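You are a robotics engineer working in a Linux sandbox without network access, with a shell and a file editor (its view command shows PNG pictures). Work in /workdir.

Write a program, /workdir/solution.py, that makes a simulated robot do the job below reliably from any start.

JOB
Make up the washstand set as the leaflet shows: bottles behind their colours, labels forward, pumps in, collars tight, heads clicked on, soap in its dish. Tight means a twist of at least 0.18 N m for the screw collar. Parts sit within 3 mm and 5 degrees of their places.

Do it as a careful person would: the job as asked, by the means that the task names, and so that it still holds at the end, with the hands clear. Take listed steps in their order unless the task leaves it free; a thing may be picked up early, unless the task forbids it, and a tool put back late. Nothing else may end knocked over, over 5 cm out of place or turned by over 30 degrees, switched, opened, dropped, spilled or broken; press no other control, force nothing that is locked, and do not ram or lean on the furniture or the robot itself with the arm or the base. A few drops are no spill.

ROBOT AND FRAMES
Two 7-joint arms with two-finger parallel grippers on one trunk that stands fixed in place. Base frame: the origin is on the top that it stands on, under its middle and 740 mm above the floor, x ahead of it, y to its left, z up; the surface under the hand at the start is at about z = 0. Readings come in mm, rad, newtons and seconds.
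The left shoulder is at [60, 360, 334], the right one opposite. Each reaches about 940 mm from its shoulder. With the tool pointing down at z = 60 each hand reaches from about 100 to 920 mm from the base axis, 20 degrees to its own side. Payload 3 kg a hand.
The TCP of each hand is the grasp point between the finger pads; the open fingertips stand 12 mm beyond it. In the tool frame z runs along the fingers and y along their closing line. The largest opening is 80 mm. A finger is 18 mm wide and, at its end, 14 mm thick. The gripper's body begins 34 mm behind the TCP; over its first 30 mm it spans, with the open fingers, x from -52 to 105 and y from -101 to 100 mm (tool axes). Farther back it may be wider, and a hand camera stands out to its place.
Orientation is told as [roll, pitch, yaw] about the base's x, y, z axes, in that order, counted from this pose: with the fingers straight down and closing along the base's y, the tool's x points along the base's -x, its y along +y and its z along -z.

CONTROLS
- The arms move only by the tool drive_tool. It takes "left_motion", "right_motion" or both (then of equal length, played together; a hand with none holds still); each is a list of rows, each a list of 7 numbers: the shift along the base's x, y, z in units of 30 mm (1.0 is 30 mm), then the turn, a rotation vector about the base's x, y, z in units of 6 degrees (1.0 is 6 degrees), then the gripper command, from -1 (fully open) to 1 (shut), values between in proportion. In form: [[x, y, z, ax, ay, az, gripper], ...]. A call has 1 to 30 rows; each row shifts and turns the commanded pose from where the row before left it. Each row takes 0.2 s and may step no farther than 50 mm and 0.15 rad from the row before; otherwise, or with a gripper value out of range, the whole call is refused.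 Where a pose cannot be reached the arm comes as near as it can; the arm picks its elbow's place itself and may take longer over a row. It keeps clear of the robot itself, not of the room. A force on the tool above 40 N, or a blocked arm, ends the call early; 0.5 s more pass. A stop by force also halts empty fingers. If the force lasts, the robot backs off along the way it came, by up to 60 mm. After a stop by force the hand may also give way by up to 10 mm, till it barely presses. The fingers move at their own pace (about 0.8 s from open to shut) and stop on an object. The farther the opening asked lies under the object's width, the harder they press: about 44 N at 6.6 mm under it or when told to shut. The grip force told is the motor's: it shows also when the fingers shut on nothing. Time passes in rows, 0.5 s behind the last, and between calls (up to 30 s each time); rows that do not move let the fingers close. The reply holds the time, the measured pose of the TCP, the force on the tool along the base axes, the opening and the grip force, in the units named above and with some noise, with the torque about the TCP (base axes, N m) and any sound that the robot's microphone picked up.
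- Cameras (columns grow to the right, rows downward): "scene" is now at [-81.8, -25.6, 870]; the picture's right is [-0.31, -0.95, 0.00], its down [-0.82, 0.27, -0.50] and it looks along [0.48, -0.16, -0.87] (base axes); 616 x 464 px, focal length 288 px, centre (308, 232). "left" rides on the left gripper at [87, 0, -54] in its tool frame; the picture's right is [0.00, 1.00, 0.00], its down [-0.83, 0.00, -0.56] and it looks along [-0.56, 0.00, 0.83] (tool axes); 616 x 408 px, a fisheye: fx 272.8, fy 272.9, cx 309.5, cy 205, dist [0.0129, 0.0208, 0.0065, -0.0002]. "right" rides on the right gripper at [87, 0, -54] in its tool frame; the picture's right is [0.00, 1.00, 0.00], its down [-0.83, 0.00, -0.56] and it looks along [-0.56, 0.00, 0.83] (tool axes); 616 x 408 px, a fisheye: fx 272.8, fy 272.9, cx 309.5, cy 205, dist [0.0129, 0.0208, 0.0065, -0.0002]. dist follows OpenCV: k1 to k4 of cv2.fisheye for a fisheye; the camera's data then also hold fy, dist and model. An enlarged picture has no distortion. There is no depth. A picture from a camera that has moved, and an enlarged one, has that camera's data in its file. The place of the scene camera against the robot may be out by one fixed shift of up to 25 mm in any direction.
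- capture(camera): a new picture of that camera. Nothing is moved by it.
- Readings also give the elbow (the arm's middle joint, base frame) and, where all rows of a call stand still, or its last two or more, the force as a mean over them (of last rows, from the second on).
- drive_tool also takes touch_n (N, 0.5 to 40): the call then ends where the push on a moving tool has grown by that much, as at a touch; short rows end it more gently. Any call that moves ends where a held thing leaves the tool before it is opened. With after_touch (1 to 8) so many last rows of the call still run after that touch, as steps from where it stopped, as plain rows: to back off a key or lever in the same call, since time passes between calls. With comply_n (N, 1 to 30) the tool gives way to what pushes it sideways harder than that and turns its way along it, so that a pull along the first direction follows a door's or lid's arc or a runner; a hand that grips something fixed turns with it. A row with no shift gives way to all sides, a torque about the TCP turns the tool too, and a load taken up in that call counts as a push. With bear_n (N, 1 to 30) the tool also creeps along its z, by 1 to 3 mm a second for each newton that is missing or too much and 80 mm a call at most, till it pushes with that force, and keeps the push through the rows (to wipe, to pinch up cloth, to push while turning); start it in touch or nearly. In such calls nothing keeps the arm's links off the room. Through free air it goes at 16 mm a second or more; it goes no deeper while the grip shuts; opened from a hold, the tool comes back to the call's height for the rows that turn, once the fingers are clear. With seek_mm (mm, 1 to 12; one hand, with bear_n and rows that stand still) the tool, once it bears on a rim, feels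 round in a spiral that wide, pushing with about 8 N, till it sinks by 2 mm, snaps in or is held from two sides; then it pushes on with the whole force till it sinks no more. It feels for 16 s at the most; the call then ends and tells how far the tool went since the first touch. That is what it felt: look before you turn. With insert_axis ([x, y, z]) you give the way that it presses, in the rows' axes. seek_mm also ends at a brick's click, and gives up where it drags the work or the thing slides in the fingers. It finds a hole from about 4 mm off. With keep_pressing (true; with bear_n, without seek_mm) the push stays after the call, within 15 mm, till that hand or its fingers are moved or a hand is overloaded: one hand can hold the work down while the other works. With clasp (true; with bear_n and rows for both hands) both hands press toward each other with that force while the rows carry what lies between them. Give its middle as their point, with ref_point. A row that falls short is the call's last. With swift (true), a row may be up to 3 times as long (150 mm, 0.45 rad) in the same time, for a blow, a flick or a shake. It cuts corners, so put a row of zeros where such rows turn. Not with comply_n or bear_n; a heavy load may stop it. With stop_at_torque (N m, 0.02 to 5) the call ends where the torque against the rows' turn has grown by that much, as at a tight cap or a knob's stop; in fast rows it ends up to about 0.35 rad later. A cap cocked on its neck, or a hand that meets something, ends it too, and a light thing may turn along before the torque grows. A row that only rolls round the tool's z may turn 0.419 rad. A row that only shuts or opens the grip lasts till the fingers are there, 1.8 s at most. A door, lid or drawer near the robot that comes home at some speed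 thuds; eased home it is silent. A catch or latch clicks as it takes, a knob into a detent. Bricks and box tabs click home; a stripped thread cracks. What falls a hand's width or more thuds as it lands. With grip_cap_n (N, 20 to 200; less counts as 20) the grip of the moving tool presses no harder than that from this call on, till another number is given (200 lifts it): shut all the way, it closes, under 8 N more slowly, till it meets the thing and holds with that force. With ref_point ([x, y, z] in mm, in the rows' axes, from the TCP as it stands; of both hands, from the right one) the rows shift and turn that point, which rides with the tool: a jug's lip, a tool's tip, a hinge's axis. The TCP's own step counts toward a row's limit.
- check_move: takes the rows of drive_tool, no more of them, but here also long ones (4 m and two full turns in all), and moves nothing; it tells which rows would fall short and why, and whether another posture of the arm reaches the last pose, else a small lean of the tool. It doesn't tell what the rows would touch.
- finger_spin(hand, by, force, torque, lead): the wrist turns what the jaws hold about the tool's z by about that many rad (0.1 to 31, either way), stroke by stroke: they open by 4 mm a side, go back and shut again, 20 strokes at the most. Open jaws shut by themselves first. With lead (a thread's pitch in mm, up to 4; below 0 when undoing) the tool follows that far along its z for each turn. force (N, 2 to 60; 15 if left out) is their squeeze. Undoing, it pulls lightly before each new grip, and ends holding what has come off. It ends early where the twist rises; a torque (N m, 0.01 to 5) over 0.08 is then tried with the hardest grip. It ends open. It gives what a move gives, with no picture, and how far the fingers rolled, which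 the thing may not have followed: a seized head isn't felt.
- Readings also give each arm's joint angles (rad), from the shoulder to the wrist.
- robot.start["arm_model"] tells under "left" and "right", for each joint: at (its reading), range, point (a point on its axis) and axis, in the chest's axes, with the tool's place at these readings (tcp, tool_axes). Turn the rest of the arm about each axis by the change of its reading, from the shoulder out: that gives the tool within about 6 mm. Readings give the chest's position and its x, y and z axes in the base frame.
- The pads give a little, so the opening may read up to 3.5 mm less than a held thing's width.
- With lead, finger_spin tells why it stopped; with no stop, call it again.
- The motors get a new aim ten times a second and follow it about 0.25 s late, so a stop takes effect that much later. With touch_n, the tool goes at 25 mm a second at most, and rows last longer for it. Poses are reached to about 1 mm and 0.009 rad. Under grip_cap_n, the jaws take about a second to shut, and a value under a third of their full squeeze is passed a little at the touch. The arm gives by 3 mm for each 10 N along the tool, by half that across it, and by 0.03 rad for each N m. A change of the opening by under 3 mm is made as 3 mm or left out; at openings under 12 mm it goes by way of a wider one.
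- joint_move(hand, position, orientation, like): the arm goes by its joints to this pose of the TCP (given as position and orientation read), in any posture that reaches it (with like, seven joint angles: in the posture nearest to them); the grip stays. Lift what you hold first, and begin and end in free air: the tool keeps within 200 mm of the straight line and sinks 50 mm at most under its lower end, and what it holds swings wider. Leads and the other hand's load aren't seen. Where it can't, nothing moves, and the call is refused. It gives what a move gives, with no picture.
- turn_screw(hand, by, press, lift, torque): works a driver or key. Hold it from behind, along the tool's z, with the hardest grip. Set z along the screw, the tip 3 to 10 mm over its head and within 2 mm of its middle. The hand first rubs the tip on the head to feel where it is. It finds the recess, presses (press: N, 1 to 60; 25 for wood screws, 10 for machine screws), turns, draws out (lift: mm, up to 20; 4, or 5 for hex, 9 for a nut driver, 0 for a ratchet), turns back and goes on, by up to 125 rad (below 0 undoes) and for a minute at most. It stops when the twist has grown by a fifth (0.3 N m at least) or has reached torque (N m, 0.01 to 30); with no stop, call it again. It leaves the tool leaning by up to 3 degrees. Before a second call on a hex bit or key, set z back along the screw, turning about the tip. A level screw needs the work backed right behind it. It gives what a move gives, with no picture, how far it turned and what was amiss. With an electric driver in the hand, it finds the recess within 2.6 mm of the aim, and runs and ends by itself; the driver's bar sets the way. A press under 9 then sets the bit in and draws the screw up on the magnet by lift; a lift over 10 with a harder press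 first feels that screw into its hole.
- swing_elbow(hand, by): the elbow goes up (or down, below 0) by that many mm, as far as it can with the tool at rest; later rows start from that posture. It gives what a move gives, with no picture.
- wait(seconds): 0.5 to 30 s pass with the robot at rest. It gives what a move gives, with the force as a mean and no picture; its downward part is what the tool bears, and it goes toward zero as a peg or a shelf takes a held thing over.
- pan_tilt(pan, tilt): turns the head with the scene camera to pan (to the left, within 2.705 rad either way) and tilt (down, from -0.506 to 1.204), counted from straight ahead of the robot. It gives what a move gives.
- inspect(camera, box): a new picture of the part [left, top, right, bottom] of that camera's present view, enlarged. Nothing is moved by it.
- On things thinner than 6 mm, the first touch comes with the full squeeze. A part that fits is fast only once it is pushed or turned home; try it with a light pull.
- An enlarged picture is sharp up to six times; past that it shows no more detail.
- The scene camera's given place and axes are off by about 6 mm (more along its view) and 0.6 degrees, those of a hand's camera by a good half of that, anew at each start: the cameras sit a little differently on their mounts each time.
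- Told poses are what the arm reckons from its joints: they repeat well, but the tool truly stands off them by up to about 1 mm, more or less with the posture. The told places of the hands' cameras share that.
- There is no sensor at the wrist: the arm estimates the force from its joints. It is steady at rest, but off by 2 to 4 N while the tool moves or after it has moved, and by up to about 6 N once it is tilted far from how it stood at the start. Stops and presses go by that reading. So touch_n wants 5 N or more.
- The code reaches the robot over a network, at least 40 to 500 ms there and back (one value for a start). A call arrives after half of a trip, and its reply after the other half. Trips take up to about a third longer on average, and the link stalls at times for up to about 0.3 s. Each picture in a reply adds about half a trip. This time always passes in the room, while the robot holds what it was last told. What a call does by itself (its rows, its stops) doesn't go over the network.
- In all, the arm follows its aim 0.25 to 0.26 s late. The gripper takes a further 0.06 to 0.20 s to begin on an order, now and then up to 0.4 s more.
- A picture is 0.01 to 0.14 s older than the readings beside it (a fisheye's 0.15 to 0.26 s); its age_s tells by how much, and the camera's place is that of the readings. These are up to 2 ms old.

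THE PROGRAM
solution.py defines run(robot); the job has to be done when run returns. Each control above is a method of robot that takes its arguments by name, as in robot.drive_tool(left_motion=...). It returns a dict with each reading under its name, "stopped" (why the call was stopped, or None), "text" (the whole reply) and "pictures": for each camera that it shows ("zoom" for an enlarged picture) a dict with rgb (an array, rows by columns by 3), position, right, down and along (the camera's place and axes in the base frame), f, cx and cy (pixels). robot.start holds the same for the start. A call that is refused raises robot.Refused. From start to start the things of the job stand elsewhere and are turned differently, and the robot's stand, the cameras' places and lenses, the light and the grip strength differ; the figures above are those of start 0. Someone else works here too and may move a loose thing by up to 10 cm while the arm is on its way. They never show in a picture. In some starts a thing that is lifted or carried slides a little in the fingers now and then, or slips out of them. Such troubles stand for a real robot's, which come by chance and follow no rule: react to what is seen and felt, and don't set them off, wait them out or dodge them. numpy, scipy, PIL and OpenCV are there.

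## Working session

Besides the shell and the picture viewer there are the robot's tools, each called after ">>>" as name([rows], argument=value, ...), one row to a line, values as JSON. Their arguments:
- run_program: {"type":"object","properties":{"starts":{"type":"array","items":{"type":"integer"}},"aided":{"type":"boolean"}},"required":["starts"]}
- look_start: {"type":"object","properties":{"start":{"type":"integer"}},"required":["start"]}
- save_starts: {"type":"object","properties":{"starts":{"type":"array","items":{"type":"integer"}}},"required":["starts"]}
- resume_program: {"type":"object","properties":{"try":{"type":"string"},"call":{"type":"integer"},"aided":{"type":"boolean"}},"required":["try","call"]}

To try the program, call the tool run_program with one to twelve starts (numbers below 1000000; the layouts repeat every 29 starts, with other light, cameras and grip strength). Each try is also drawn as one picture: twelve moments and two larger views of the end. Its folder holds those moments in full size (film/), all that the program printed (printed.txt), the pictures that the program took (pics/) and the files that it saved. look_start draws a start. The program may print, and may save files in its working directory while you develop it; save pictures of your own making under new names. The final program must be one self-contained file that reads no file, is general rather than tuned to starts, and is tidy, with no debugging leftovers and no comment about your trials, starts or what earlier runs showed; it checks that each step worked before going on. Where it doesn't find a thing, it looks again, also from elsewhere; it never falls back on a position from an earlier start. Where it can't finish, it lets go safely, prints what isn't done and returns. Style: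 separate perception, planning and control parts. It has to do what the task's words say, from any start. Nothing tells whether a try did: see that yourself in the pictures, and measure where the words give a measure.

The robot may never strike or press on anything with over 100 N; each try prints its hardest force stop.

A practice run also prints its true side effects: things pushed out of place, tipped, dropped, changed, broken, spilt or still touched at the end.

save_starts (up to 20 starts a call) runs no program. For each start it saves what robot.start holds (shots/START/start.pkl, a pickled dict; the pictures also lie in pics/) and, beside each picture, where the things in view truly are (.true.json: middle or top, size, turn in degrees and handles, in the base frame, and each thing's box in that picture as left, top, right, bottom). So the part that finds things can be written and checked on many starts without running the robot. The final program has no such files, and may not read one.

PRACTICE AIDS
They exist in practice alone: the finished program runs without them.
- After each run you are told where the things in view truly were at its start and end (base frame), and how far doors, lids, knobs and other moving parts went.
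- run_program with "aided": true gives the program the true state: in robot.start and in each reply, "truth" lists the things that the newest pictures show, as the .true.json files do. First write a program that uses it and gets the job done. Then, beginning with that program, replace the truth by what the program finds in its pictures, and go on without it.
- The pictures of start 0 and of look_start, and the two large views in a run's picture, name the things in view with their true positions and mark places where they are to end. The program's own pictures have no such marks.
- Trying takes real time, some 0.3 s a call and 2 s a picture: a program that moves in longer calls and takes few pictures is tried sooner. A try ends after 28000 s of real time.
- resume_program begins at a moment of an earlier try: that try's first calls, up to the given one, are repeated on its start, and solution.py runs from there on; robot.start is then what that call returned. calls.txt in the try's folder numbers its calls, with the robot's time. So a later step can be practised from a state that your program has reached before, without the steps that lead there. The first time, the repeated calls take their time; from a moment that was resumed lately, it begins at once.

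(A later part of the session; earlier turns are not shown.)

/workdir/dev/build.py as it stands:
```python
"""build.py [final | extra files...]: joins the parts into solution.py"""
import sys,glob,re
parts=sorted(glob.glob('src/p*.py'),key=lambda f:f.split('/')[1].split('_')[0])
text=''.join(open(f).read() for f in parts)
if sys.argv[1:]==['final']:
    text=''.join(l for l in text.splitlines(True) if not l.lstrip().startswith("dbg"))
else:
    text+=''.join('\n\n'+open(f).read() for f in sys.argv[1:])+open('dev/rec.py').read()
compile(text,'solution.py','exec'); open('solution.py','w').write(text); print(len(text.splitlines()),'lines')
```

```bash
cd /workdir && sed -n 430,860p src/p6_job.py
```

```text
        arm.glide(shifted(arm.aim, HOVER * way), step=10)

    def put_aside(self, seat=None):
        """Puts the load down in the open, or a pump into the stand. If it may have rolled over, it is found anew."""
        arm, part, lift = self.arm, self.held, self.held.kind.lift
        for _ in range(TRIES):
            goal = plan_aside(self.scene, part, self.grasp, arm.width, seat)
            self.bring(raised(goal @ self.grasp, lift), goal)
            self.see_load()
            if distances(raised(goal @ self.grasp, lift), arm.tool) < 15:
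                break
        arm.settle(raised(goal @ self.grasp, lift))
        dbg('aside', part.name, goal[:3, 3], round(tilt_of(goal) / DEG))
        self.grope(lift, 12)
        self.let_go()
        part.pose = goal
        if tilt_of(goal) > DEG:
            self.find_anew(part)

    def find_anew(self, part):
        """Goes up clear of a part that may have rolled or turned, and looks for it there."""
        with suppress(NoWay):
            self.travel(plan_view(self.scene, self.arm.joints, part.corners), 80)
        self.forget(part)
        height, radius = part.kind.spots[0]
        self.examine(np.r_[place(part.pose, part.shape.bulk)[:2], height], radius, part.colour, [part.kind])

    def nudge(self, parts):
        """Pushes one of the parts that lie on the table toward the open. Tells whether there was room for that."""
        arm = self.arm
        plans = [(*plan, part) for part in parts if part.floor < 5 for plan in plan_nudges(self.scene, part)]
        for _, start, shift, pose, part in sorted(plans, key=lambda plan: plan[0])[:2]:
            dbg('== NUDGE', part.name, part.middle, shift, round(180 - tilt_of(start) / DEG))
            with suppress(NoWay):
                self.hover(start, TIPS_APART)
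                self.descend(start, part)
                arm.feel(shifted(start, shift), step=5, force=10)
                arm.trace([shifted(arm.aim, -shift / 10), shifted(arm.aim, HOVER * UP - shift / 10)], step=10)
                part.pose = pose
                self.find_anew(part)
                return True
        return False

    def free_hand(self):
        """After a mishap, gets the hand empty and clear of the work."""
        arm = self.arm
        if self.held and arm.width > 3:
            with suppress(Trouble):
                arm.glide(raised(arm.aim, np.clip(270 - arm.aim[2, 3], 0, self.held.kind.lift)), step=8)
            for _ in range(2):
                with suppress(Trouble):
                    if self.held and arm.width > 3:
                        self.put_aside()
        part = self.held
        with suppress(Trouble):
            if part and arm.width > 3:
                arm.feel(raised(arm.aim, -arm.aim[2, 3]), step=5)
        with suppress(Trouble):
            if arm.opening == 0 or arm.aim[2, 3] < 200:
                self.let_go()
        self.forget(part)


# mm beside and above its goal, and degrees; collars and heads are set straight when they are fastened
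SEATED_WITHIN = {BOTTLES: (4, 4, 3.5), INSERTS: (4, 3.5, 15), COLLARS: (7, 10, 20), HEADS: (4, 10, 15),
                 SOAPS: (2.8, 3, 4)}


class Washstand(Worker):
    """Makes up the set, step by step."""

    def __init__(self, robot):
        super().__init__(robot)
        self.stacks = {pocket: [] for pocket in (0, 1, 2, 'dish')}      # the seated parts, from the lowest up

    def seat_for(self, kind, pocket):
        caddy, stack = self.caddy, self.stacks[pocket]
        if kind is SOAPS:
            rim = rectangle(*DISH[:2], 35, 24, LEDGE_TOP)[:, 0]
            return Seat(caddy, DISH, caddy, HOVER, 3, rim, [], [], slant=0.22)
        if kind is BOTTLES:
            middle = np.array((POCKET_X[pocket], POCKET_Y, POCKET_FLOOR))
            return Seat(caddy, middle, caddy, HOVER, 4, rectangle(*middle[:2], 40, 40, BLOCK_TOP)[:, 0], [], [])
        if kind is INSERTS:
            shoulders = rectangle(0, 0, 24, 24, 88)[:, 0]
            return Seat(stack[0], NECK_TOP * UP, caddy, 120, 3.5, shoulders, stack[:1], [self.scene.stand])
        stem = np.vstack([ring(4, z, 4) for z in (16, 25, 34)])
        if kind is COLLARS:
            return Seat(stack[1], (COLLAR_LOOSE - NECK_TOP) * UP, caddy, 52, 10, stem, stack[:2], [])
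        marks = np.vstack([stem, ring(13, 5, 4)])
        return Seat(stack[1], (HEAD_HOME - NECK_TOP) * UP, caddy, 28, 10, marks, stack[:3], [])

    def fetch(self, kind, colour, seat):
        """Takes up the part that goes most easily to the seat. One that can't go there well is first put aside.

        If the arm has no room at the seat, the part is left in the open for the other one.
        """
        def plans():
            direct = [plan for part in parts if part.upright and part.front_known
                      for plan in plan_transfers(scene, part, seat)]
            if any(plan.cost < DETOUR + 6 for plan in direct):
                return direct
            return direct + [plan for part in parts if not (direct and (kind is INSERTS or part in detoured))
                             for plan in plan_rescue(scene, part, seat.hosts + seat.sources)]
        scene, detoured = self.scene, []
        for _ in range(TRIES + 2):
            parts = scene.loose(kind, colour)
            if not parts:
                raise Trouble(f'no {colour} {kind.name} was found')
            if not parts[0].front_known:
                self.find_label(parts[0], [])
            try:
                plan = self.reach_for(plans)
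            except NoRoom:
                if self.nudge(parts):
                    continue
                if scene.side is LEFT:
                    self.forget(*parts)
                raise
            self.take(plan)
            if plan.direct:
                return
            self.put_aside(seat)
            detoured.append(plan.part)
            if np.isinf(put_costs(scene, plan.part, grasps_of(kind), seat).min()):
                raise NoRoom(f'there is no room to set the {kind.name} in its place')
        raise Trouble(f'the {kind.name} cannot be brought to its place')

    def look_into(self, seat, kind, colour):
        """The part that has been left or has fallen in a seat on a bottle, if there is one."""
        points = place(seat.goal(), box_corners(box(25, 25, (0, 30))))
        picture = self.look_at(points, 15, distance=170, lowest=230)
        if kind is HEADS and shows_stem(picture, seat.host):
            return None
        fits = [fit_pose([picture], kind.shape, colour, raised(seat.goal(), height) @ flat_pose(0, 0, 0, angle * DEG),
                         (3, 3, 3, 0.1, 0.1, 0.3 if kind.look_alike else 1e-4), self.scene.screens(), COARSE[2:] + FINE)
                for height in (0, 6) for angle in range(0, kind.look_alike or 1, 30)]
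        best = max(fits, key=lambda fit: fit.score)
        dbg('in seat', kind.name, round(best.score, 2), round(best.sharp, 2), (best.pose - seat.goal())[:3, 3])
        return self.scene.add_part(kind, colour, best.pose) if best.certain else None

    def install(self, kind, pocket):
        """Sees that a part of this kind gets to its place, and checks that it is there."""
        seat, colour = self.seat_for(kind, pocket), self.colours[pocket] if kind is BOTTLES else kind.colours[0]
        part = seat.hosts and self.scene.missing(kind, colour) > 0 and self.look_into(seat, kind, colour)
        if not part:
            self.fetch(kind, colour, seat)
            part = self.set_in(seat)
        if not part.fast:
            self.check_seat(part, seat, self.view_of(part))
        part.seated = True
        self.stacks[pocket].append(part)
        if part.fast:
            self.measure(self.view_of(part), part, seat.goal())

    def set_in(self, seat):
        """Sets the load in its seat, pushes a head home and lets go. Tells the part."""
        arm, kind = self.arm, self.held.kind
        part, snaps = self.held, arm.snaps
        for _ in range(2):
            self.aim_load(seat)
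            height = self.grope(seat.rise, seat.catch, seat.way())
            if height < seat.catch:
                break
            arm.glide(shifted(arm.aim, (seat.rise - height) * seat.way()), step=10)
        else:
            raise Trouble(f'the {part.name} does not go into its place')
        if kind is HEADS and arm.snaps == snaps:
            push_home(arm)
        if kind is SOAPS:
            with suppress(Trouble):
                self.centre_load(seat)
        self.let_go(seat.way())
        part.fast = kind is HEADS and arm.snaps > snaps
        part.pose = raised(seat.goal(), 4 * (kind is HEADS and not part.fast))
        return part

    def check_seat(self, part, seat, picture):
        """Makes sure that a part sits squarely in its place, in doubt by a second look. Unseen, it is forgotten."""
        def offsets(picture):
            with suppress(Trouble):
                if part.kind is SOAPS:
                    seat.refit(picture, self.scene)
            with suppress(Trouble):
                aside, above, *angles = self.measure(picture, part, seat.goal())
                return max(np.array((aside, above, max(np.abs(angles)) / DEG)) / SEATED_WITHIN[part.kind])
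            return np.inf
        if offsets(picture) > 1:
            offset = offsets(self.look_over(part, crosswise=True))
            if np.isinf(offset):
                self.forget(part)
            if offset > 1:
                raise Trouble(f'the {part.name} does not sit well in its place')

    def look_over(self, part, crosswise=False):
        """An enlarged, slanting picture of a part in the set; if asked, across the present way of looking."""
        heading = heading_of(self.arm.tool) + np.pi / 2 if crosswise else None
        return self.look_at(part.corners, 25, distance=170, lowest=200, heading=heading, leans=(-15, -5))

    def view_of(self, part):
        """An enlarged picture of a part in the set, from where the hand is."""
        corners = part.corners
        corners[:, 2] = np.maximum(corners[:, 2], part.pose[2, 3])
        return self.arm.zoom(corners, 15)

    def measure(self, picture, part, goal, sharp=0.55):
        """Fits a part in its place. Tells how far it is beside and above its goal, its tilt and its turn."""
        height, tilt = (0.5, 0.02) if part.fast else (3, 0.05)
        slack = (3, 3, height, tilt, tilt, 0.2 if part.kind.look_alike else 1e-4)
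        fit = fit_pose([picture], part.shape, part.colour, part.pose, slack, self.scene.screens(part),
                       COARSE[2:] + FINE)
        shift, spin = (fit.pose - goal)[:3, 3], wrap(yaw_of(fit.pose) - yaw_of(goal)) * bool(part.kind.look_alike)
        dbg('check', part.name, 'score', round(fit.score, 2), 'sharp', round(fit.sharp, 2), 'seen', round(fit.seen, 2), 'shift', shift, 'tilt', round(tilt_of(fit.pose) / DEG, 1), 'spin', round(spin / DEG, 1), vs_truth(part, fit.pose))
        if fit.score < LIKELY or fit.sharp < sharp:
            raise Trouble(f'the {part.name} is not seen in its place')
        part.pose = fit.pose
        return np.linalg.norm(shift[:2]), shift[2], tilt_of(fit.pose), spin

    def check_labels(self):
        """Looks at the bottles' fronts, where the arm can. A bottle that shows no label there counts as loose."""
        bottles = [self.stacks[pocket][0] for pocket in range(3)]
        try:
            picture = self.look_at_sides(bottles, [0])
        except Trouble:
            return
        for pocket, bottle in enumerate(bottles):
            sign = label_signs([picture], bottle, self.scene.screens(bottle))[0]
            dbg('front', bottle.name, sign)
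            if sign < 0.25:
                bottle.seated = bottle.front_known = False
                self.stacks[pocket].clear()
                raise Trouble(f'the label of the {bottle.name} is not in front')

    def tighten(self, pocket):
        """Screws a collar down till it is tight and seen to be low. If it isn't, it is eased back and turned anew.

        The look may err a little, so it counts for less once the thread's whole length has been turned.
        """
        def tight():
            return flat_pose(*stack[1].pose[:2, 3], POCKET_FLOOR + COLLAR_TIGHT)

        def locate(height):
            fit = fit_pose([self.view_of(collar)], COLLAR, collar.colour, raised(tight(), height),
                           (2, 2, 1.5, 0.02, 0.02, 1e-4), self.scene.screens(collar), COARSE[3:] + FINE)
            dbg('locate', round(fit.score, 2), round(fit.sharp, 2), round(fit.seen, 2), (fit.pose - raised(tight(), height))[:3, 3], vs_truth(collar, fit.pose))
            if fit.certain:
                collar.pose = fit.pose
                stack[1].pose = flat_pose(*collar.middle[:2], POCKET_FLOOR + NECK_TOP)
            return tight()

        arm, stack = self.arm, self.stacks[pocket]
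        collar = stack[2]
        grasp, angle = plan_strokes(self.scene, stack, collar)
        dbg('strokes of', round(angle / DEG), 'lean', round(np.degrees(np.arctan2(grasp[2, 0], -grasp[2, 2]))))
        allowed = 1.2
        for attempt in range(TRIES):
            height = np.clip((collar.pose - tight())[2, 3], 0, COLLAR_LOOSE - COLLAR_TIGHT)
            self.hover(raised(tight() @ grasp, height), 46)
            self.descend(raised(tight() @ grasp, height), collar)
            twisted, whole_way = screw_down(arm, tight(), locate, grasp, angle, height, ease=attempt > 0)
            arm.glide(raised(arm.aim, HOVER), step=10)
            collar.pose = raised(tight(), 1.5)
            _, above, tilt, _ = self.measure(self.view_of(collar), collar, tight())
            stack[1].pose = flat_pose(*collar.middle[:2], POCKET_FLOOR + NECK_TOP)
            if twisted and above < allowed and tilt < 6 * DEG:
                collar.fast = True
                return
            allowed = 2.6 if whole_way else allowed
        raise Trouble('the collar does not get tight')

    def regrip(self, stack, start, goal):
        """Grips the top part of a stack and leads it from one level pose to another."""
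        arm, part = self.arm, stack[-1]
        grasp, width = plan_regrip(self.scene, stack, start, goal)
        self.hover(start @ grasp, min(80, width + PICK_PLAY))
        self.descend(start @ grasp, part)
        arm.grip(0, grip_cap_n=part.kind.squeeze)
        if arm.width < width / 2:
            raise Gone(f'the grip missed the {part.name}')
        shift, angle = (goal - start)[:3, 3], wrap(yaw_of(goal) - yaw_of(start))
        arm.trace([shifted(spun(start @ grasp, start[:3, 3], share * angle), share * shift)
                   for share in np.linspace(0, 1, 8)[1:]])

    def straighten(self, stack):
        """Sets a bottle upright by the top of its stack if it has been tipped and stays wedged in its pocket."""
        picture, top = self.look_at(stack[0].corners, 25, lowest=230), stack[-1]
        move = lean_of(picture, stack[0], self.scene.screens(*stack))
        if move is not None:
            goal, grip = flat_pose(*top.pose[:3, 3], yaw_of(top.pose)), place(top.pose, top.kind.grip_height * UP)
            self.regrip(stack, shifted(goal, place(move, grip) - grip), goal)
            self.let_go()

    def press(self, stack):
        """Presses a head home from above with the fingertips, which push harder than any grip."""
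        arm, tool = self.arm, plan_press(self.scene, stack)
        self.hover(tool, TIPS_APART)
        arm.settle(raised(tool, HOVER))
        height = self.lower(HOVER)
        dbg('press from', round(height, 1), 'lean', round(180 - tilt_of(tool) / DEG))
        if abs(height) < 3.5:
            push_home(arm, quick_steps=(3, 5))
        arm.glide(raised(tool, HOVER), step=10)
        arm.grip(44)

    def click(self, pocket):
        """Turns the spout of a head on its pump to the front and presses the head home, as far as that is needed."""
        arm, stack = self.arm, self.stacks[pocket]
        head, snaps = stack[3], arm.snaps
        start, goal = (flat_pose(*head.pose[:3, 3], yaw_of(thing.pose)) for thing in (head, self.caddy))
        if not self.points_forward(head) or tilt_of(head.pose) > 6 * DEG:
            self.regrip(stack, start, goal)
            self.let_go()
            head.pose = goal
            self.measure(self.view_of(head), head, goal)
        if not head.fast:
            self.press(stack)
        head.fast |= arm.snaps > snaps
        home = flat_pose(*goal[:2, 3], POCKET_FLOOR + HEAD_HOME, yaw_of(goal))
        head.pose = raised(home, 4 * (not head.fast))
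        head.fast |= self.measure(self.view_of(head), head, home)[1] < 1
        if not self.is_done(head):
            raise Trouble('the spout does not point to the front' if head.fast else 'the head does not click on')

    def points_forward(self, head):
        return abs(wrap(yaw_of(head.pose) - yaw_of(self.caddy.pose))) < 2.6 * DEG

    def is_done(self, part):
        """Whether a part in the set needs no more work."""
        if part.kind is HEADS and not self.points_forward(part):
            return False
        return part.fast or part.kind not in (COLLARS, HEADS)

    def review(self):
        """Looks once more at the heads, in doubt twice, and at the soap. A soap that is amiss counts as loose."""
        for head in (self.stacks[pocket][-1] for pocket in range(3)):
            for crosswise in (False, True):
                with suppress(Trouble):
                    self.measure(self.look_over(head, crosswise), head, head.pose, sharp=0.88)
                    if self.is_done(head):
                        break
            if not self.is_done(head):
                raise Trouble('a spout does not point to the front')
        dish = self.stacks['dish']
        picture, soap = self.look_over(dish[0]), dish.pop()
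        soap.seated = False
        self.check_seat(soap, self.seat_for(SOAPS, 'dish'), picture)
        soap.seated = True
        dish.append(soap)

    def do(self, step, *arguments):
        """Does a step with the right arm or, if that has no room for it, with the left one."""
        try:
            step(*arguments)
        except NoRoom:
            dbg('== LEFT', step.__name__)
            self.change_hands()
            step(*arguments)
            self.change_hands()

    def work(self):
        """Does, in the leaflet's order, all steps that are not done yet."""
        pockets = sorted(range(3), key=lambda k: radius_of(place(self.caddy.pose, (POCKET_X[k], POCKET_Y, 0))))
        for stack in filter(None, map(self.stacks.get, pockets)):
            with suppress(NoWay):
                self.do(self.straighten, stack)
        if not any(self.stacks.values()):
            for part in hemmed_in(self.scene, self.caddy):
                if plan_rescue(self.scene, part, []):
                    self.take(self.reach_for(lambda: plan_rescue(self.scene, part, [])))
                    self.put_aside()
        for level, (kind, fasten) in enumerate(((BOTTLES, None), (INSERTS, None), (COLLARS, self.tighten),
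                                                (HEADS, self.click))):
            if kind is INSERTS and not any(stack[1:] for stack in self.stacks.values()):
                self.check_labels()
            for pocket in pockets:
                stack = self.stacks[pocket]
                if len(stack) == level:
                    self.do(self.install, kind, pocket)
                try:
                    if not self.is_done(stack[level]):
                        self.do(fasten, pocket)
                except Gone:
                    self.forget(stack.pop())
                    raise
        if not self.stacks['dish']:
            self.do(self.install, SOAPS, 'dish')
        self.review()

    def undone(self):
        """The steps that are still open, in words."""
        steps = []
        for pocket in range(3):
            stack, name = self.stacks[pocket], self.colours[pocket] if self.colours else f'no. {pocket + 1}'
            for level, kind in enumerate((BOTTLES, INSERTS, COLLARS, HEADS)):
                if level >= len(stack) or not self.is_done(stack[level]):
                    steps.append(f'{kind.name} ({name})')
        return steps + ['soap'] * (not self.stacks['dish'])

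    def make_up(self):
        """Works till the set is done. After a mishap, or a computation that has failed, all is looked over anew."""
        with suppress(Trouble):
            self.idle.rise_to(420)
            self.idle.glide(LEFT.rest_pose)
        with suppress(Trouble):
            self.arm.rise_to(380)
        for _ in range(MISHAPS):
            try:
                if self.arm.side is LEFT:
                    self.change_hands()
                self.survey()
                self.work()
                print('The washstand set is made up.')
                return
            except (Trouble, ValueError, IndexError) as trouble:
                print(f'Mishap: {trouble}.')
                dbg('TROUBLE', trouble)
                self.scene.barred.append(self.arm.aim)
                self.free_hand()
        print('Not done:', ', '.join(self.undone()) or 'the last look over the set')


def run(robot):
    Washstand(robot).make_up()
```

```bash
cd /workdir && cat dev/z5.py && ls runs | tail -3 && ls runs/046_* && cat dev/sum.py && cat dev/ends.py && cat tmp/k6.py
```

```text
# recovery test: now and then the carried part is let fall on the way, and the job has to go on by itself
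_job=run
def run(robot):
    rng=np.random.default_rng(int(abs(robot.start['left_position'][0])*10))
    todo=set(rng.choice(['collar','head','pump','soap','bottle'],2,replace=False,p=[.15,.15,.15,.05,.5]))
    aim=Worker.aim_load
    def aim_load(w,seat):
        part,arm=w.held,w.arm
        if part.kind.name in todo:
            todo.discard(part.kind.name); sc=w.scene
            places=open_places(sc,part,False); spot=places[rng.integers(min(3,len(places)))]; h=rng.uniform(110,170)+100*(part.kind is INSERTS)
            goals=np.array([flat_pose(*spot[:2],h,y*DEG)@w.grasp for y in ALL_ROUND]); c=Obstacles(sc,part).costs(goals,40); w.travel(goals[c.argmin()])
            a=rng.uniform(0,6.28); arm.opening=min(80,arm.width+14); arm.trace([shifted(arm.aim,25*turn(2,a)[:,0])],step=rng.uniform(5,15))
            arm.call('wait',seconds=2); arm.grip(0); dbg('DROP',part.name,spot,round(h))
        return aim(w,seat)
    Worker.aim_load=aim_load
    try: _job(robot)
    finally: Worker.aim_load=aim
046_start182
046_start188
046_start193
runs/046_start175:
calls.txt
dbg.txt
film
film.png
log.pkl
pics
printed.txt
solution.py

runs/046_start182:
calls.txt
dbg.txt
film
film.png
log.pkl
pics
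printed.txt
solution.py

runs/046_start188:
calls.txt
dbg.txt
film
film.png
log.pkl
pics
printed.txt
solution.py

runs/046_start193:
calls.txt
dbg.txt
film
film.png
log.pkl
pics
printed.txt
solution.py
"""sum.py run: mishaps and troubles in short"""
import sys,glob,re
for d in sorted(glob.glob(f'runs/{int(sys.argv[1]):03d}_*')):
    t=open(d+'/printed.txt').read(); print(d[9:],'|',' / '.join(l.replace('Mishap: ','')[:60] for l in t.splitlines() if not l.startswith('calls'))[:400])
"""the end state of runs from the truth in their logs"""
import sys,pickle,glob,numpy as np
for d in sys.argv[1:]:
    L=pickle.load(open(d+'/log.pkl','rb')); T=[r['truth'] for n,k,r in L if isinstance(r,dict) and r.get('truth')]
    if not T: continue
    def last(key):
        return next(([t for t in ts if key in t['name']] for ts in T[::-1] if sum(key in t['name'] for t in ts)>=(3 if key in('bottle','pump head') else 1)),[])
    c=last('caddy')[0]; a=np.radians(c['yaw']); R=np.array([[np.cos(a),np.sin(a)],[-np.sin(a),np.cos(a)]])
    loc=lambda t:R@(np.array(t['centre'][:2])-c['centre'][:2])
    out=[]
    for t in last('soap'): out.append('soap %s %d'%((loc(t)-(0,-45)).round(1),(t['yaw']-c['yaw']+90)%180-90))
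    for t in last('bottle'): p=loc(t); out.append('%s %d'%((p-(80*round(p[0]/80),35.4)).round(1),(t['yaw']-c['yaw']+180)%360-180))
    print(d[5:],' | '.join(out))
"""parts dropped at random near obstacles: can they be gripped, or nudged?"""
import sys
exec(open('dev/stub.py').read().split("MISHAPS=4")[0])
rng=np.random.default_rng(int(sys.argv[1])); res=[]
t00=time.time()
while time.time()-t00<float(sys.argv[2]):
    k=int(rng.integers(29)); w=Stub(k); sc=w.scene; kind=(BOTTLES,INSERTS,COLLARS,HEADS,SOAPS)[rng.integers(5)]
    level={BOTTLES:0,INSERTS:1,COLLARS:2,HEADS:3,SOAPS:4}[kind]
    for kd,h in ((BOTTLES,0),(INSERTS,NECK_TOP),(COLLARS,COLLAR_TIGHT),(HEADS,HEAD_HOME))[:level]:
        for p,x in zip(sc.loose(kd),POCKET_X): p.pose=w.caddy.pose@flat_pose(x,POCKET_Y,POCKET_FLOOR+h); p.seated=True
    part=sc.loose(kind)[0]; pts=Obstacles(sc,part).all; home=part.middle[:2]
    for _ in range(200):
        down=np.array(kind.downs[0 if kind is INSERTS else rng.integers(len(kind.downs))],float)
        spot=home+(w.caddy.middle[:2]-home)*rng.uniform(0,1)+rng.normal(0,80,2)
        P=flat_pose(0,0,0,rng.uniform(0,6.28))@kind.shape.resting(unit(down)); part.pose=shifted(P,np.r_[spot-place(P,kind.shape.middle)[:2],0])
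        inside=any(((l>b[0]-5)&(l<b[1]+5)).all() for t in sc.others(part) for l in [place(inverse(t.pose),part.middle)] for b in t.shape.boxes)
        if not inside and box_gaps(part.pose[None],part.shape.boxes,pts)[0]>1 and place(inverse(next(t for t in sc.things if t.name=='leaflet').pose),part.middle)[1]<-60: break
    out='grip'; t0=time.time()
    for n in range(3):
        if plan_rescue(sc,part,[]): break
        pl=plan_nudges(sc,part)
        if not pl:
            sc.use(LEFT,RIGHT); out+=' LEFTgrip' if plan_rescue(sc,part,[]) else ' LEFTnudge' if plan_nudges(sc,part) else ' STUCK'; break
        part.pose=min(pl,key=lambda p:p[0])[3]; out+=' nudge'
    res.append(out)
    if out!='grip': print(k,kind.name,part.middle.round(),round(tilt_of(part.pose)/DEG),out,f'{time.time()-t0:.0f}s',flush=True)
print(len(res),res.count('grip'))
```

```bash
cd /workdir && cat src/p5_control.py
```

```text
# ======================================================================================
# Control
# ======================================================================================

TWIST = 0.33                 # N m: well over the asked twist, as the arm only estimates it
SHORT_STROKE = 32 * DEG      # in a longer one, a collar that no longer turns could roll out from between the pads
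SLIDING = 11.0               # mm: a tool that sinks farther than this on a head is sliding down it


def rows_between(start, goal, step, opening):
    """drive_tool's rows for a straight move in steps of at most so many mm."""
    shift = goal[:3, 3] - start[:3, 3]
    twist = rotation_vector(goal[:3, :3] @ start[:3, :3].T)
    count = int(max(1, np.ceil(np.linalg.norm(shift) / step), np.ceil(np.linalg.norm(twist) / 0.13)))
    grip = np.clip(1 - opening / 40, -1, 1)
    return [[float(value) for value in (*shift / count / 30, *twist / count / (6 * DEG), grip)]] * count


class Arm:
    """Moves one arm, takes pictures with its camera and keeps the newest readings."""

    def __init__(self, robot, side):
        self.robot, self.side, self.calibration = robot, side, Calibration()
        self.reading = dict(robot.start)
        self.lens = {key: value for key, value in robot.start['pictures'][side.name].items() if key != 'rgb'}
        self.aim = self.tool         # the commanded pose
        self.opening = 80.0          # the commanded opening
        self.gripped = 0.0           # the width at which the fingers last came to rest
        self.snaps = 0               # so many have been heard

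    def told(self, name):
        return self.reading[f'{self.side.name}_{name}']

    @property
    def tool(self):
        rotation = Rotation.from_euler('xyz', self.told('orientation')).as_matrix() @ TOOL_DOWN
        return make_pose(self.told('position'), rotation)

    @property
    def joints(self):
        return np.array(self.told('joint angles'))

    @property
    def width(self):
        return self.told('grip_width')

    def call(self, control, **arguments):
        try:
            reply = getattr(self.robot, control)(**arguments)
        except self.robot.Refused as refusal:
            raise Trouble(f'{control} was refused: {refusal}') from None
        self.reading.update(reply)
        self.snaps += 'snap' in reply['text']
        return reply

    def drive(self, rows, **options):
        return self.call('drive_tool', **{f'{self.side.name}_motion': rows}, **options)

    def trace(self, poses, step=35, **options):
        """Moves the tool through the poses in straight lines. Tells whether it got through with no stop."""
        legs = list(zip([self.aim, *poses], [*poses, poses[-1]]))
        rows = [row for start, goal in legs for row in rows_between(start, goal, step, self.opening)]
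        for first in range(0, len(rows), 30):
            reply = self.drive(rows[first:first + 30], **options)
            if reply['stopped']:
                self.aim = self.tool
                if ('force on the tool' if 'touch_n' in options else 'torque grew') not in reply['stopped']:
                    raise Trouble(f'the move was stopped: {reply["stopped"]}')
                return False
        self.aim = poses[-1]
        return True

    def glide(self, goal, step=35):
        """Moves the tool in a straight line through free air."""
        self.trace([goal], step)
        if distances(self.tool, goal) > 12:
            self.aim = self.tool
            raise Trouble('the arm fell short')

    def rise_to(self, height):
        self.glide(raised(self.aim, max(0, height - self.aim[2, 3])))

    def feel(self, goal, step=3, force=7):
        """Moves the tool slowly in a straight line. Tells whether it touched something on the way."""
        return not self.trace([goal], step, touch_n=force)

    def settle(self, goal):
        """Glides to a pose and takes out what the arm then stands off it."""
        self.glide(goal)
        miss = goal[:3, 3] - self.tool[:3, 3]
        if np.linalg.norm(miss[:2]) > 0.5:
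            self.glide(shifted(goal, miss))

    def grip(self, opening, **options):
        """Sets the fingers. Once they have let go of something, the commanded pose is taken from the readings."""
        held, self.opening = self.opening == 0, opening
        self.drive(rows_between(self.aim, self.aim, 1, opening), **options)
        self.gripped = self.width
        if held and opening:
            self.aim = self.tool

    def swing(self, joints, whole=True):
        """Goes by the joints to a posture.

        If the robot finds no way for the whole move, it is made in short pieces, at need with the tool led straight.
        """
        goal = self.side.tools(joints[None])[0]
        orientation = Rotation.from_matrix(goal[:3, :3] @ TOOL_DOWN).as_euler('xyz')
        try:
            stopped = self.call('joint_move', hand=self.side.name, position=goal[:3, 3].tolist(),
                                orientation=orientation.tolist(), like=joints.tolist())['stopped']
        except Trouble:
            if whole:
                for piece in np.linspace(self.joints, joints, 2 + int(abs(joints - self.joints).max() / 0.12))[1:]:
                    self.swing(piece, whole=False)
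                return
            stopped = not self.trace([goal], step=20)
        self.aim = goal
        if stopped or distances(self.tool, goal) > 12:
            self.aim = self.tool
            raise Trouble(f'the arm was stopped: {stopped}') if stopped else NoWay('the arm fell short')

    def follow(self, route):
        """Swings through the postures of a route, in pieces so short that the tool's path stays known.

        If the arm falls short, it goes back the way it came.
        """
        passed = []
        try:
            for start, goal in zip(route, route[1:]):
                ends = arm_frames(np.linspace(start, goal, 3))[0][:, :3, 3]
                bulge = np.linalg.norm(ends[1] - (ends[0] + ends[2]) / 2)
                if abs(goal - start).max() > 0.004:
                    for joints in np.linspace(start, goal, 2 + int(np.sqrt(bulge / 35)))[1:]:
                        passed.append(self.joints)
                        self.swing(joints)
        except NoWay:
            for joints in reversed(passed):
                self.swing(joints)
            raise

    def as_picture(self, data):
        return Picture(data, self.calibration, (self.tool, hand_screens(self.width)))

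    def capture(self):
        return self.as_picture(self.call('capture', camera=self.side.name)['pictures'][self.side.name])

    def zoom(self, points, margin):
        """An enlarged picture of the points, with so many mm around them."""
        camera = self.tool @ CAMERA_IN_TOOL @ self.calibration.mount
        local = place(inverse(camera), points)
        pixels = to_pixels(self.lens, local)
        middle = (pixels.min(0) + pixels.max(0)) / 2
        half = np.ptp(pixels, axis=0).max() / 2 + margin * self.lens['f'] / np.linalg.norm(local, axis=1).min()
        half = np.clip(half, 40, 200)
        middle = np.clip(middle, half, np.array([616, 408]) - half)
        box_ = [int(value) for value in (*middle - half, *middle + half)]
        return self.as_picture(self.call('inspect', camera=self.side.name, box=box_)['pictures']['zoom'])


def screw_down(arm, tight, locate, grasp, angle, height, ease):
    """Turns a collar clockwise stroke by stroke, from a height above its tight pose.

    The open fingers are round the collar before and after. The squeeze is so light that they slip before the
    thread comes to harm. As the bottle wanders in its pocket, locate tells that pose anew now and then.
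    With ease, the collar is first turned back by a stroke. Tells whether the twist, which is only estimated,
    has ended several strokes in a row, and whether the thread's whole length was turned.
    """
    def hand(above, turned):
        return raised(tight, above) @ flat_pose(0, 0, 0, -turned) @ grasp

    def arc(start, end, step=0.125):
        return np.linspace(start, end, 2 + int(abs(end - start) / step))[1:]

    if ease:
        arm.trace([hand(height, turned) for turned in arc(0, angle)])
        arm.grip(0, grip_cap_n=42)
        arm.trace([hand(height, turned) for turned in arc(angle, 0)])
        arm.grip(44)
    loose, thread = (2 * np.pi * min(height + more, COLLAR_LOOSE - COLLAR_TIGHT - 0.2) / THREAD_PITCH + ease * angle
                     for more in (-0.6, 1.3))
    total = stops = 0
    for count in itertools.count(1):
        span = min(angle, max(SHORT_STROKE, 0 if stops else loose - total))
        turns = np.r_[0, arc(0, span, 2 * DEG if stops else 0.125)]
        heights = np.maximum(0, height - THREAD_PITCH * turns / (2 * np.pi))
        arm.grip(0, grip_cap_n=np.interp(total - thread, (2 * np.pi, 5 * np.pi), (27, 42)))
        if not 28 < arm.width < 35:
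            raise (Gone if arm.width < 26 else Trouble)('the grip missed the collar')
        through = arm.trace([hand(*pair) for pair in zip(heights[1:], turns[1:])], stop_at_torque=TWIST)
        turned = wrap(heading_of(hand(0, 0)) - heading_of(arm.tool))
        height, total = np.interp(turned, turns, heights), total + max(turned, 5 * DEG)
        stops = 0 if through else stops + 1
        dbg_stroke(arm, tight, total, turned, through, hand(height, turned))
        arm.grip(44)
        if stops >= (3 if total > thread else 7) or total > thread + 7 * np.pi:
            return stops >= 3, total > thread
        arm.trace([hand(height, back) for back in arc(turned, 0)])
        if count % 2 == 0:
            tight = locate(height)
            arm.settle(hand(height, 0))


def push_home(arm, quick_steps=()):
    """Pushes a head down ever harder till a step after its snap, and takes the load off again.

    The arm gives aside under the load, which would cock the head, so each step takes that out. The push ends early
    if the tool sinks so far that the fingers must be sliding. If the robot stops it, quick pushes along the same
    line follow, one for each of the step lengths.
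    """
    def sunk(pose):
        return start[2, 3] - pose[2, 3]

    def ease():
        if not arm.reading['stopped']:
            arm.trace([raised(start, -sunk(arm.tool))], step=4)
    start, deepest, snaps = arm.tool, arm.aim, arm.snaps
    with suppress(Trouble):
        last = False
        while not last and sunk(deepest) < 28 and sunk(arm.tool) < SLIDING:
            last = arm.snaps > snaps
            deepest = shifted(arm.aim, (start - arm.tool)[:3, 3] * (1, 1, 0) - 2 * UP)
            arm.trace([deepest, deepest])
            dbg_push(arm, start, deepest)
    for step in quick_steps:
        if arm.snaps == snaps and sunk(arm.tool) < SLIDING:
            ease()
            with suppress(Trouble):
                arm.trace([shifted(start, 1.3 * (deepest - start)[:3, 3])], step)
            dbg_push(arm, start, deepest)
    ease()
```

```bash
cd /workdir && export OMP_NUM_THREADS=1 OPENBLAS_NUM_THREADS=1 && python3 dev/sum.py 46 | cut -c1-220; python3 dev/build.py final && python3 dev/lint.py; (timeout 500 python3 dev/stub.py 13 24 > tmp/s1.txt 2>&1 &) ; timeout 500 python3 dev/stub.py 21 26 > tmp/s2.txt 2>&1; sleep 20; cut -c1-250 tmp/s1.txt tmp/s2.txt
```

```text
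start175 | the pump has left the fingers. / the pump is not where it was. / the pump is not where it was. / the pump is not where it was. / the pump is not where it was. / the head has left the fingers. / The washstand s
start182 | the purple bottle has left the fingers. / no purple bottle was found. / a part cannot be gripped where it is. / no purple bottle was found. / a part cannot be gripped where it is. / a part cannot be gripped wh
start188 | the yellow bottle has left the fingers. / the head has left the fingers. / no black head was found. / The washstand set is made up.
start193 | the move was stopped: stopped in row 5 (right hand): the hel / the yellow bottle has left the fingers. / a part cannot be gripped where it is. / a part cannot be gripped where it is. / a part cannot be gripped
2743 lines
unused def run
13 27s 182 collar c19 l20 ; out14/1s; out16/1s; out16/1s; out6/1s; soap c17 l3 ; out6/1s; out10/1s; out14/1s; out7/1s
24 62s 389 green bottle c24 l41 D; out6/1s; out13/1s; aside green bottle 0; out6/1s; out11/1s; out11/1s; out5/1s; soap c26 l10 D; out5/1s; out11/1s; rrt 0s; out21/1s; out6/1s; rrt FAIL 8s; out21/1s; out6/1s; rrt FAIL 9s; out5/1s; out6/1s; aside soap 
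21 60s 216 soap c40 l23 DC; out3/1s; out17/1s; out16/1s; out7/1s; aside soap 0; out7/1s; out13/1s; out12/1s; out4/1s; rrt 3s; strokes of 45 lean 27; collar c18 l20 ; collar c37 l23 DC; out7/0s; out18/0s; out19/1s; out11/1s; aside collar 0; out11/1s; 
26 19s 258 green bottle c19 l0 D; aside green bottle 0; == LEFT tighten; sweep 5; out11/1s; out6/1s; cal 4; collar c14 l48 ; collar c15 l48 
```

```bash
cd /workdir && python3 dev/build.py dev/truth.py dev/z5.py
```

```text
2854 lines
```

>>> run_program(starts=[182,193], aided=true)

```text
start 182: the program ran to its end; ended at 1652 s after 1098 calls; force stops 0; side effects: none; picture: runs/047_start182/film.png
truly, at the start (base frame, mm): cement caddy middle [399.0, -265.0, 18.0], turned 134.0 degrees; yellow pump bottle middle [165.0, 41.0, 57.0], turned -137.0 degrees; pump insert middle [642.0, -301.0, 89.0], turned -51.0 degrees; green pump bottle middle [189.0, -133.0, 57.0], turned 73.0 degrees; pump insert middle [680.0, -348.0, 89.0], turned -51.0 degrees; purple pump bottle middle [301.0, -38.0, 57.0], turned 81.0 degrees; pump insert middle [718.0, -394.0, 89.0], turned -51.0 degrees; pink soap cake middle [264.0, -430.0, 12.0], turned 133.0 degrees; screw collar middle [421.0, -468.0, 9.0], turned -28.0 degrees; pump head middle [556.0, -377.0, 20.0], turned 136.0 degrees; screw collar middle [475.0, -447.0, 9.0], turned -45.0 degrees; pump head middle [600.0, -420.0, 20.0], turned 136.0 degrees; screw collar middle [397.0, -523.0, 9.0], turned -52.0 degrees; pump head middle [560.0, -553.0, 12.0], turned -51.0 degrees; washstand set leaflet middle [519.0, 35.0, 133.0], turned -28.0 degrees; peg board middle [592.0, -428.0, 8.0], turned -44.0 degrees
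truly, at the end (base frame, mm): cement caddy middle [399.0, -265.0, 18.0], turned 134.0 degrees; yellow pump bottle middle [431.0, -347.0, 69.0], turned 134.0 degrees; pump insert middle [375.0, -290.0, 90.0], turned 46.0 degrees; green pump bottle middle [374.0, -290.0, 69.0], turned 134.0 degrees; pump insert middle [318.0, -232.0, 90.0], turned 16.0 degrees; purple pump bottle middle [317.0, -232.0, 69.0], turned 135.0 degrees; pump insert middle [284.0, 157.0, 9.0], turned 86.0 degrees; pink soap cake middle [264.0, -430.0, 12.0], turned 133.0 degrees; screw collar middle [421.0, -468.0, 9.0], turned -28.0 degrees; pump head middle [556.0, -377.0, 20.0], turned 136.0 degrees; screw collar middle [475.0, -447.0, 9.0], turned -45.0 degrees; pump head middle [600.0, -420.0, 20.0], turned 136.0 degrees; screw collar middle [397.0, -523.0, 9.0], turned -52.0 degrees; pump head middle [560.0, -553.0, 12.0], turned -51.0 degrees
Mishap: the purple bottle has left the fingers.
Mishap: the hand did not get down to the green bottle.
Mishap: the hand did not get down to the green bottle.
Mishap: the pump has left the fingers.
Mishap: no pale pump was found.
Mishap: the pump is not where it was.
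Mishap: the table cannot be looked over.
Mishap: a part cannot be gripped where it is.
Mishap: a part cannot be gripped where it is.
Mishap: a part cannot be gripped where it is.
Mishap: no pale pump was found.
Mishap: the pump is not where it was.
Mishap: a part cannot be gripped where it is.
Mishap: no pale pump was found.
Mishap: the pump is not where it was.
Mishap: a part cannot be gripped where it is.
Not done: pump (yellow), collar (yellow), head (yellow), collar (green), head (green), collar (purple), head (purple), soap
calls 1098 pictures 343 cpu 226

start 193: the program ran to its end; ended at 1355 s after 795 calls; force stops 0; side effects: none; picture: runs/047_start193/film.png
truly, at the start (base frame, mm): cement caddy middle [369.0, -185.0, 18.0], turned 21.0 degrees; yellow pump bottle middle [141.0, 66.0, 57.0], turned -61.0 degrees; pump insert middle [633.0, -286.0, 89.0], turned -60.0 degrees; green pump bottle middle [116.0, -73.0, 57.0], turned -42.0 degrees; pump insert middle [664.0, -338.0, 89.0], turned -60.0 degrees; purple pump bottle middle [229.0, -83.0, 57.0], turned -18.0 degrees; pump insert middle [694.0, -390.0, 89.0], turned -60.0 degrees; pink soap cake middle [254.0, 113.0, 12.0], turned -94.0 degrees; screw collar middle [449.0, -373.0, 9.0], turned -11.0 degrees; pump head middle [543.0, -386.0, 20.0], turned 134.0 degrees; screw collar middle [430.0, -533.0, 9.0], turned -82.0 degrees; pump head middle [564.0, -437.0, 20.0], turned -34.0 degrees; screw collar middle [489.0, -471.0, 9.0], turned -42.0 degrees; pump head middle [629.0, -475.0, 20.0], turned 134.0 degrees; washstand set leaflet middle [521.0, 74.0, 133.0], turned -47.0 degrees; peg board middle [578.0, -438.0, 8.0], turned -46.0 degrees
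truly, at the end (base frame, mm): cement caddy middle [369.0, -185.0, 18.0], turned 20.0 degrees; yellow pump bottle middle [282.0, -180.0, 69.0], turned 20.0 degrees; pump insert middle [432.0, -125.0, 89.0], turned 95.0 degrees; green pump bottle middle [357.0, -152.0, 69.0], turned 20.0 degrees; pump insert middle [357.0, -152.0, 89.0], turned 163.0 degrees; purple pump bottle middle [432.0, -124.0, 69.0], turned 19.0 degrees; pump insert middle [282.0, -180.0, 89.0], turned 36.0 degrees; pink soap cake middle [385.0, -226.0, 24.0], turned -160.0 degrees; screw collar middle [282.0, -180.0, 121.0], turned -158.0 degrees; pump head middle [436.0, -136.0, 159.0], turned 20.0 degrees; screw collar middle [357.0, -152.0, 121.0], turned -40.0 degrees; pump head middle [361.0, -163.0, 159.0], turned 19.0 degrees; screw collar middle [432.0, -124.0, 121.0], turned -140.0 degrees; pump head middle [286.0, -191.0, 159.0], turned 21.0 degrees; washstand set leaflet middle [521.0, 74.0, 133.0], turned -47.0 degrees; pump stand middle [664.0, -338.0, 62.0], turned -60.0 degrees
Mishap: the yellow bottle has left the fingers.
Mishap: no yellow bottle was found.
Mishap: the collar has left the fingers.
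The washstand set is made up.
calls 795 pictures 141 cpu 90
```

```bash
cd /workdir && grep -n "==\|DROP\|TROUBLE\|spot\|take\|aside" runs/047_start182/dbg.txt | cut -c1-190 | sed -n 14,90p
```

```text
28:[81] TROUBLE the purple bottle has left the fingers
31:[107] spot purple 0 [ 76. 148.  60.] bottle 0.82 0.81 1.0 90 |err [-0.1  0.3  0.4] yaw 79.3 tilt 90.3/90
33:[107] == purple bottle cost 97.7 lean 120 t 169.1 DETOUR 
34:[112] take purple bottle score 0.89 sharp 0.83 seen 1.0 moved 2.6 |err [-0.6  0.4 -0. ] yaw 44.1 tilt 90.7/90
37:[126] aside purple bottle [ 440.  -664.    26.4] 90
39:[136] spot purple 0 [ 404. -660.   60.] bottle 0.77 0.81 1.0 90 |err [0.4 0.7 0.4] yaw -129.3 tilt 89.8/90
40:[136] == purple bottle cost 23.4 lean 60 t 226.4 DETOUR 
41:[141] take purple bottle score 0.9 sharp 0.91 seen 1.0 moved 1.8 |err [0.2 1.2 0.3] yaw -177.3 tilt 89.6/90
44:[155] aside purple bottle [ 456. -120.    0.] 0
48:[165] == purple bottle cost 7.2 lean 10 t 273.9  
49:[168] take purple bottle score 0.91 sharp 0.99 seen 1.0 moved 3.4 |err [-0.5 -0.5 -0.4] yaw -0.5 tilt 0.2/0
55:[183] == green bottle cost 12.1 lean 10 t 305.6  
56:[195] take green bottle score 0.93 sharp 0.9 seen 1.0 moved 3.0 |err [-0.4  1.3 -0.4] yaw 0.9 tilt 0.1/0
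58:[197] TROUBLE the hand did not get down to the green bottle
63:[224] == green bottle cost 11.3 lean 10 t 363.2  
64:[230] take green bottle score 0.86 sharp 0.9 seen 1.0 moved 5.1 |err [-0.4 -0.1 -0. ] yaw -0.1 tilt 0.1/0
66:[232] TROUBLE the hand did not get down to the green bottle
71:[259] == green bottle cost 19.6 lean 27 t 413.6  
72:[262] take green bottle score 0.91 sharp 1.0 seen 1.0 moved 2.0 |err [ 0.3  0.2 -0.2] yaw 0.2 tilt 0.2/0
78:[277] == yellow bottle cost 6.4 lean 0 t 442.2  
79:[282] take yellow bottle score 0.89 sharp 0.92 seen 1.0 moved 1.2 |err [-0.3  0.  -0.3] yaw 0.3 tilt 0.1/0
88:[302] == pump cost 2.9 lean 10 t 477.1  
89:[305] take pump score 0.98 sharp 0.96 seen 0.59 moved 1.1 |err [0.3 0.1 0.5] tilt 0.1/0
92:[317] DROP pump (np.float64(200.0), np.float64(152.0), 0) 258
93:[319] TROUBLE the pump has left the fingers
96:[343] spot pale 0 [ 68. 280.  17.] pump 0.25 0.32 0.31 85 |err [-187.8  162.1   -0.2] tilt 85.4/85
97:[350] spot pale 0 [ 648. -140.   17.] pump 0.49 0.49 0.41 87 |err [ 60.1 201.2 -79.8] tilt 87.0/0
98:[353] spot pale 0 [304.  48.  17.] pump 0.48 0.44 0.42 87 |err [ 41.5 -50.8  -0. ] tilt 87.1/85
99:[355] spot pale 0 [304. 156.  17.] pump 0.57 0.62 0.52 82 |err [ 49.2 -27.4  -0.1] tilt 82.4/85
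100:[357] spot pale 0 [544. -84.  17.] pump 0.36 0.48 0.96 85 |err [-141.3  239.   -80.1] tilt 85.4/0
101:[359] spot pale 0 [492. -56.  17.] pump 0.24 0.3 0.96 86 |err [-125.9  234.5  -80.3] tilt 86.2/0
102:[361] spot pale 0 [232. 148.  17.] pump 0.35 0.44 1.0 82 |err [-5.1  4.2  0.1] tilt 82.1/85
103:[365] spot pale 0 [ 688. -100.   17.] pump 0.4 0.4 0.56 86 |err [ 44.6 213.4 -79.4] tilt 85.5/0
104:[369] spot pale 0 [104. -64. 108.] pump 0.53 0.63 0.62 85 |err [-308.1 -198.4   -0.4] tilt 84.6/85
105:[371] spot pale 0 [ 344. -196.  108.] pump 0.62 0.64 0.39 85 |err [  36.3 -334.7   15.1] tilt 85.1/85
106:[373] spot pale 0 [316.  -8. 108.] pump 0.34 0.49 0.88 0 |err [  67.9 -118.1   59.4] tilt 0.0/85
107:[375] spot pale 0 [ 452. -296.  108.] pump 0.36 0.54 0.91 0 |err [-192.4   25.1   -4.1] tilt 0.0/0
108:[379] spot pale 0 [124. 160. 108.] pump 0.26 0.39 0.85 85 |err [-242.7   91.2    0.2] tilt 84.6/85
109:[383] spot pale 0 [ 464. -324.  108.] pump 0.41 0.53 0.97 92 |err [-192.8   11.8  -64. ] tilt 92.5/0
110:[386] spot pale 0 [316.  72. 108.] pump 0.68 0.74 0.39 85 |err [ 39.  -47.2   0. ] tilt 85.2/85
111:[389] spot pale 0 [ 404. -264.  108.] pump 0.42 0.48 0.8 0 |err [-231.5    3.4   -4.3] tilt 0.0/0
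120:[399] == pump cost 2.9 lean 10 t 622.8  
121:[403] take pump score 0.97 sharp 0.94 seen 0.54 moved 1.8 |err [-0.5 -0.3 -0.5] tilt 0.1/0
128:[422] == pump cost 2.7 lean 10 t 660.4  
129:[425] take pump score 1.0 sharp 1.0 seen 0.54 moved 1.1 |err [-0.4  0.3  0.1] tilt 0.1/0
136:[443] TROUBLE no pale pump was found
139:[466] spot pale 0 [  68. -276.   17.] pump 0.4 0.46 1.0 0 |err [-249.5  -31.6  -19.5] tilt 0.0/0
140:[468] spot pale 0 [404.  -8.  17.] pump 0.28 0.36 0.94 86 |err [  78.6 -140.7   -0.2] tilt 85.6/85
141:[470] spot pale 0 [ -8. -48.  17.] pump 0.3 0.35 0.2 0 |err [-326.  -169.    60.5] tilt 0.0/85
142:[474] spot pale 0 [ 136. -360.   17.] pump 0.21 0.21 0.5 83 |err [-208.4 -182.   -80.9] tilt 82.8/0
143:[478] spot pale 0 [  68. -444.   17.] pump 0.28 0.29 1.0 0 |err [-246.3 -222.7  -20.4] tilt 0.0/0
144:[483] spot pale 0 [ 48. -12.  17.] pump 0.3 0.45 0.27 85 |err [-289.9 -183.8    0.1] tilt 84.8/85
145:[487] spot pale 0 [740. -56.  17.] pump 0.48 0.37 0.31 85 |err [336.9 251.  -80.6] tilt 84.5/0
146:[491] spot pale 0 [  72. -228.  108.] pump 0.33 0.44 0.44 84 |err [-242.8  -54.2  -81.2] tilt 84.4/0
147:[496] spot pale 0 [-88. -24. 108.] pump 0.42 0.46 0.31 85 |err [-320.  -109.2   -0.1] tilt 85.2/85
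148:[500] spot pale 0 [ 16. -48. 108.] pump 0.38 0.45 0.49 86 |err [-322.4 -190.    -0.1] tilt 85.6/85
149:[503] spot pale 0 [ 664. -112.  108.] pump 0.73 0.7 0.23 83 |err [348.9 246.4 -80.9] tilt 83.4/0
150:[505] spot pale 0 [ 324. -284.  108.] pump 1.0 1.0 0.61 0 |err [-2.1 -0.3  7.6] tilt 0.0/0
155:[511] == pump cost 5.3 lean 10 t 832.4  
156:[514] take pump score 0.58 sharp 0.55 seen 0.55 moved 1.0 |err [-2.5 -1.1  7.5] tilt 0.0/0
157:[514] TROUBLE the pump is not where it was
160:[536] spot pale 0 [876. -76.  17.] pump 0.3 0.34 0.61 85 |err [544.3 192.1 -81.3] tilt 84.9/0
161:[538] spot pale 0 [732. -84.  17.] pump 0.46 0.48 0.28 86 |err [335.4 251.  -81.1] tilt 86.5/0
162:[541] spot pale 0 [304.  48.  17.] pump 0.42 0.36 0.44 86 |err [ 26.2 -45.1  -0. ] tilt 85.7/85
163:[544] spot pale 0 [ 648. -136.   17.] pump 0.48 0.42 0.41 87 |err [314.3 202.1 -80.9] tilt 86.7/0
164:[552] spot pale 0 [304. 156.  17.] pump 0.7 0.72 0.92 84 |err [2.4 0.8 1. ] tilt 84.5/85
169:[560] == LEFT install
170:[570] TROUBLE the table cannot be looked over
176:[596] == LEFT install
178:[617] TROUBLE a part cannot be gripped where it is
181:[640] spot pale 0 [300.  88.  17.] pump 0.5 0.46 0.41 85 |err [ 44.5 -46.9  -0.2] tilt 85.1/85
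182:[642] spot pale 0 [ 140. -156.   17.] pump 0.06 0.07 0.89 85 |err [-238.1   95.9  -81. ] tilt 84.8/0
183:[647] spot pale 0 [304. 156.  17.] pump 0.93 0.94 0.96 84 |err [-0.5  0.5  0. ] tilt 84.4/85
188:[654] == LEFT install
189:[657] TROUBLE a part cannot be gripped where it is
192:[686] spot pale 0 [304. 156.  17.] pump 0.93 0.94 0.96 84 |err [-0.5  0.5  0.1] tilt 84.3/85
197:[694] == LEFT install
```

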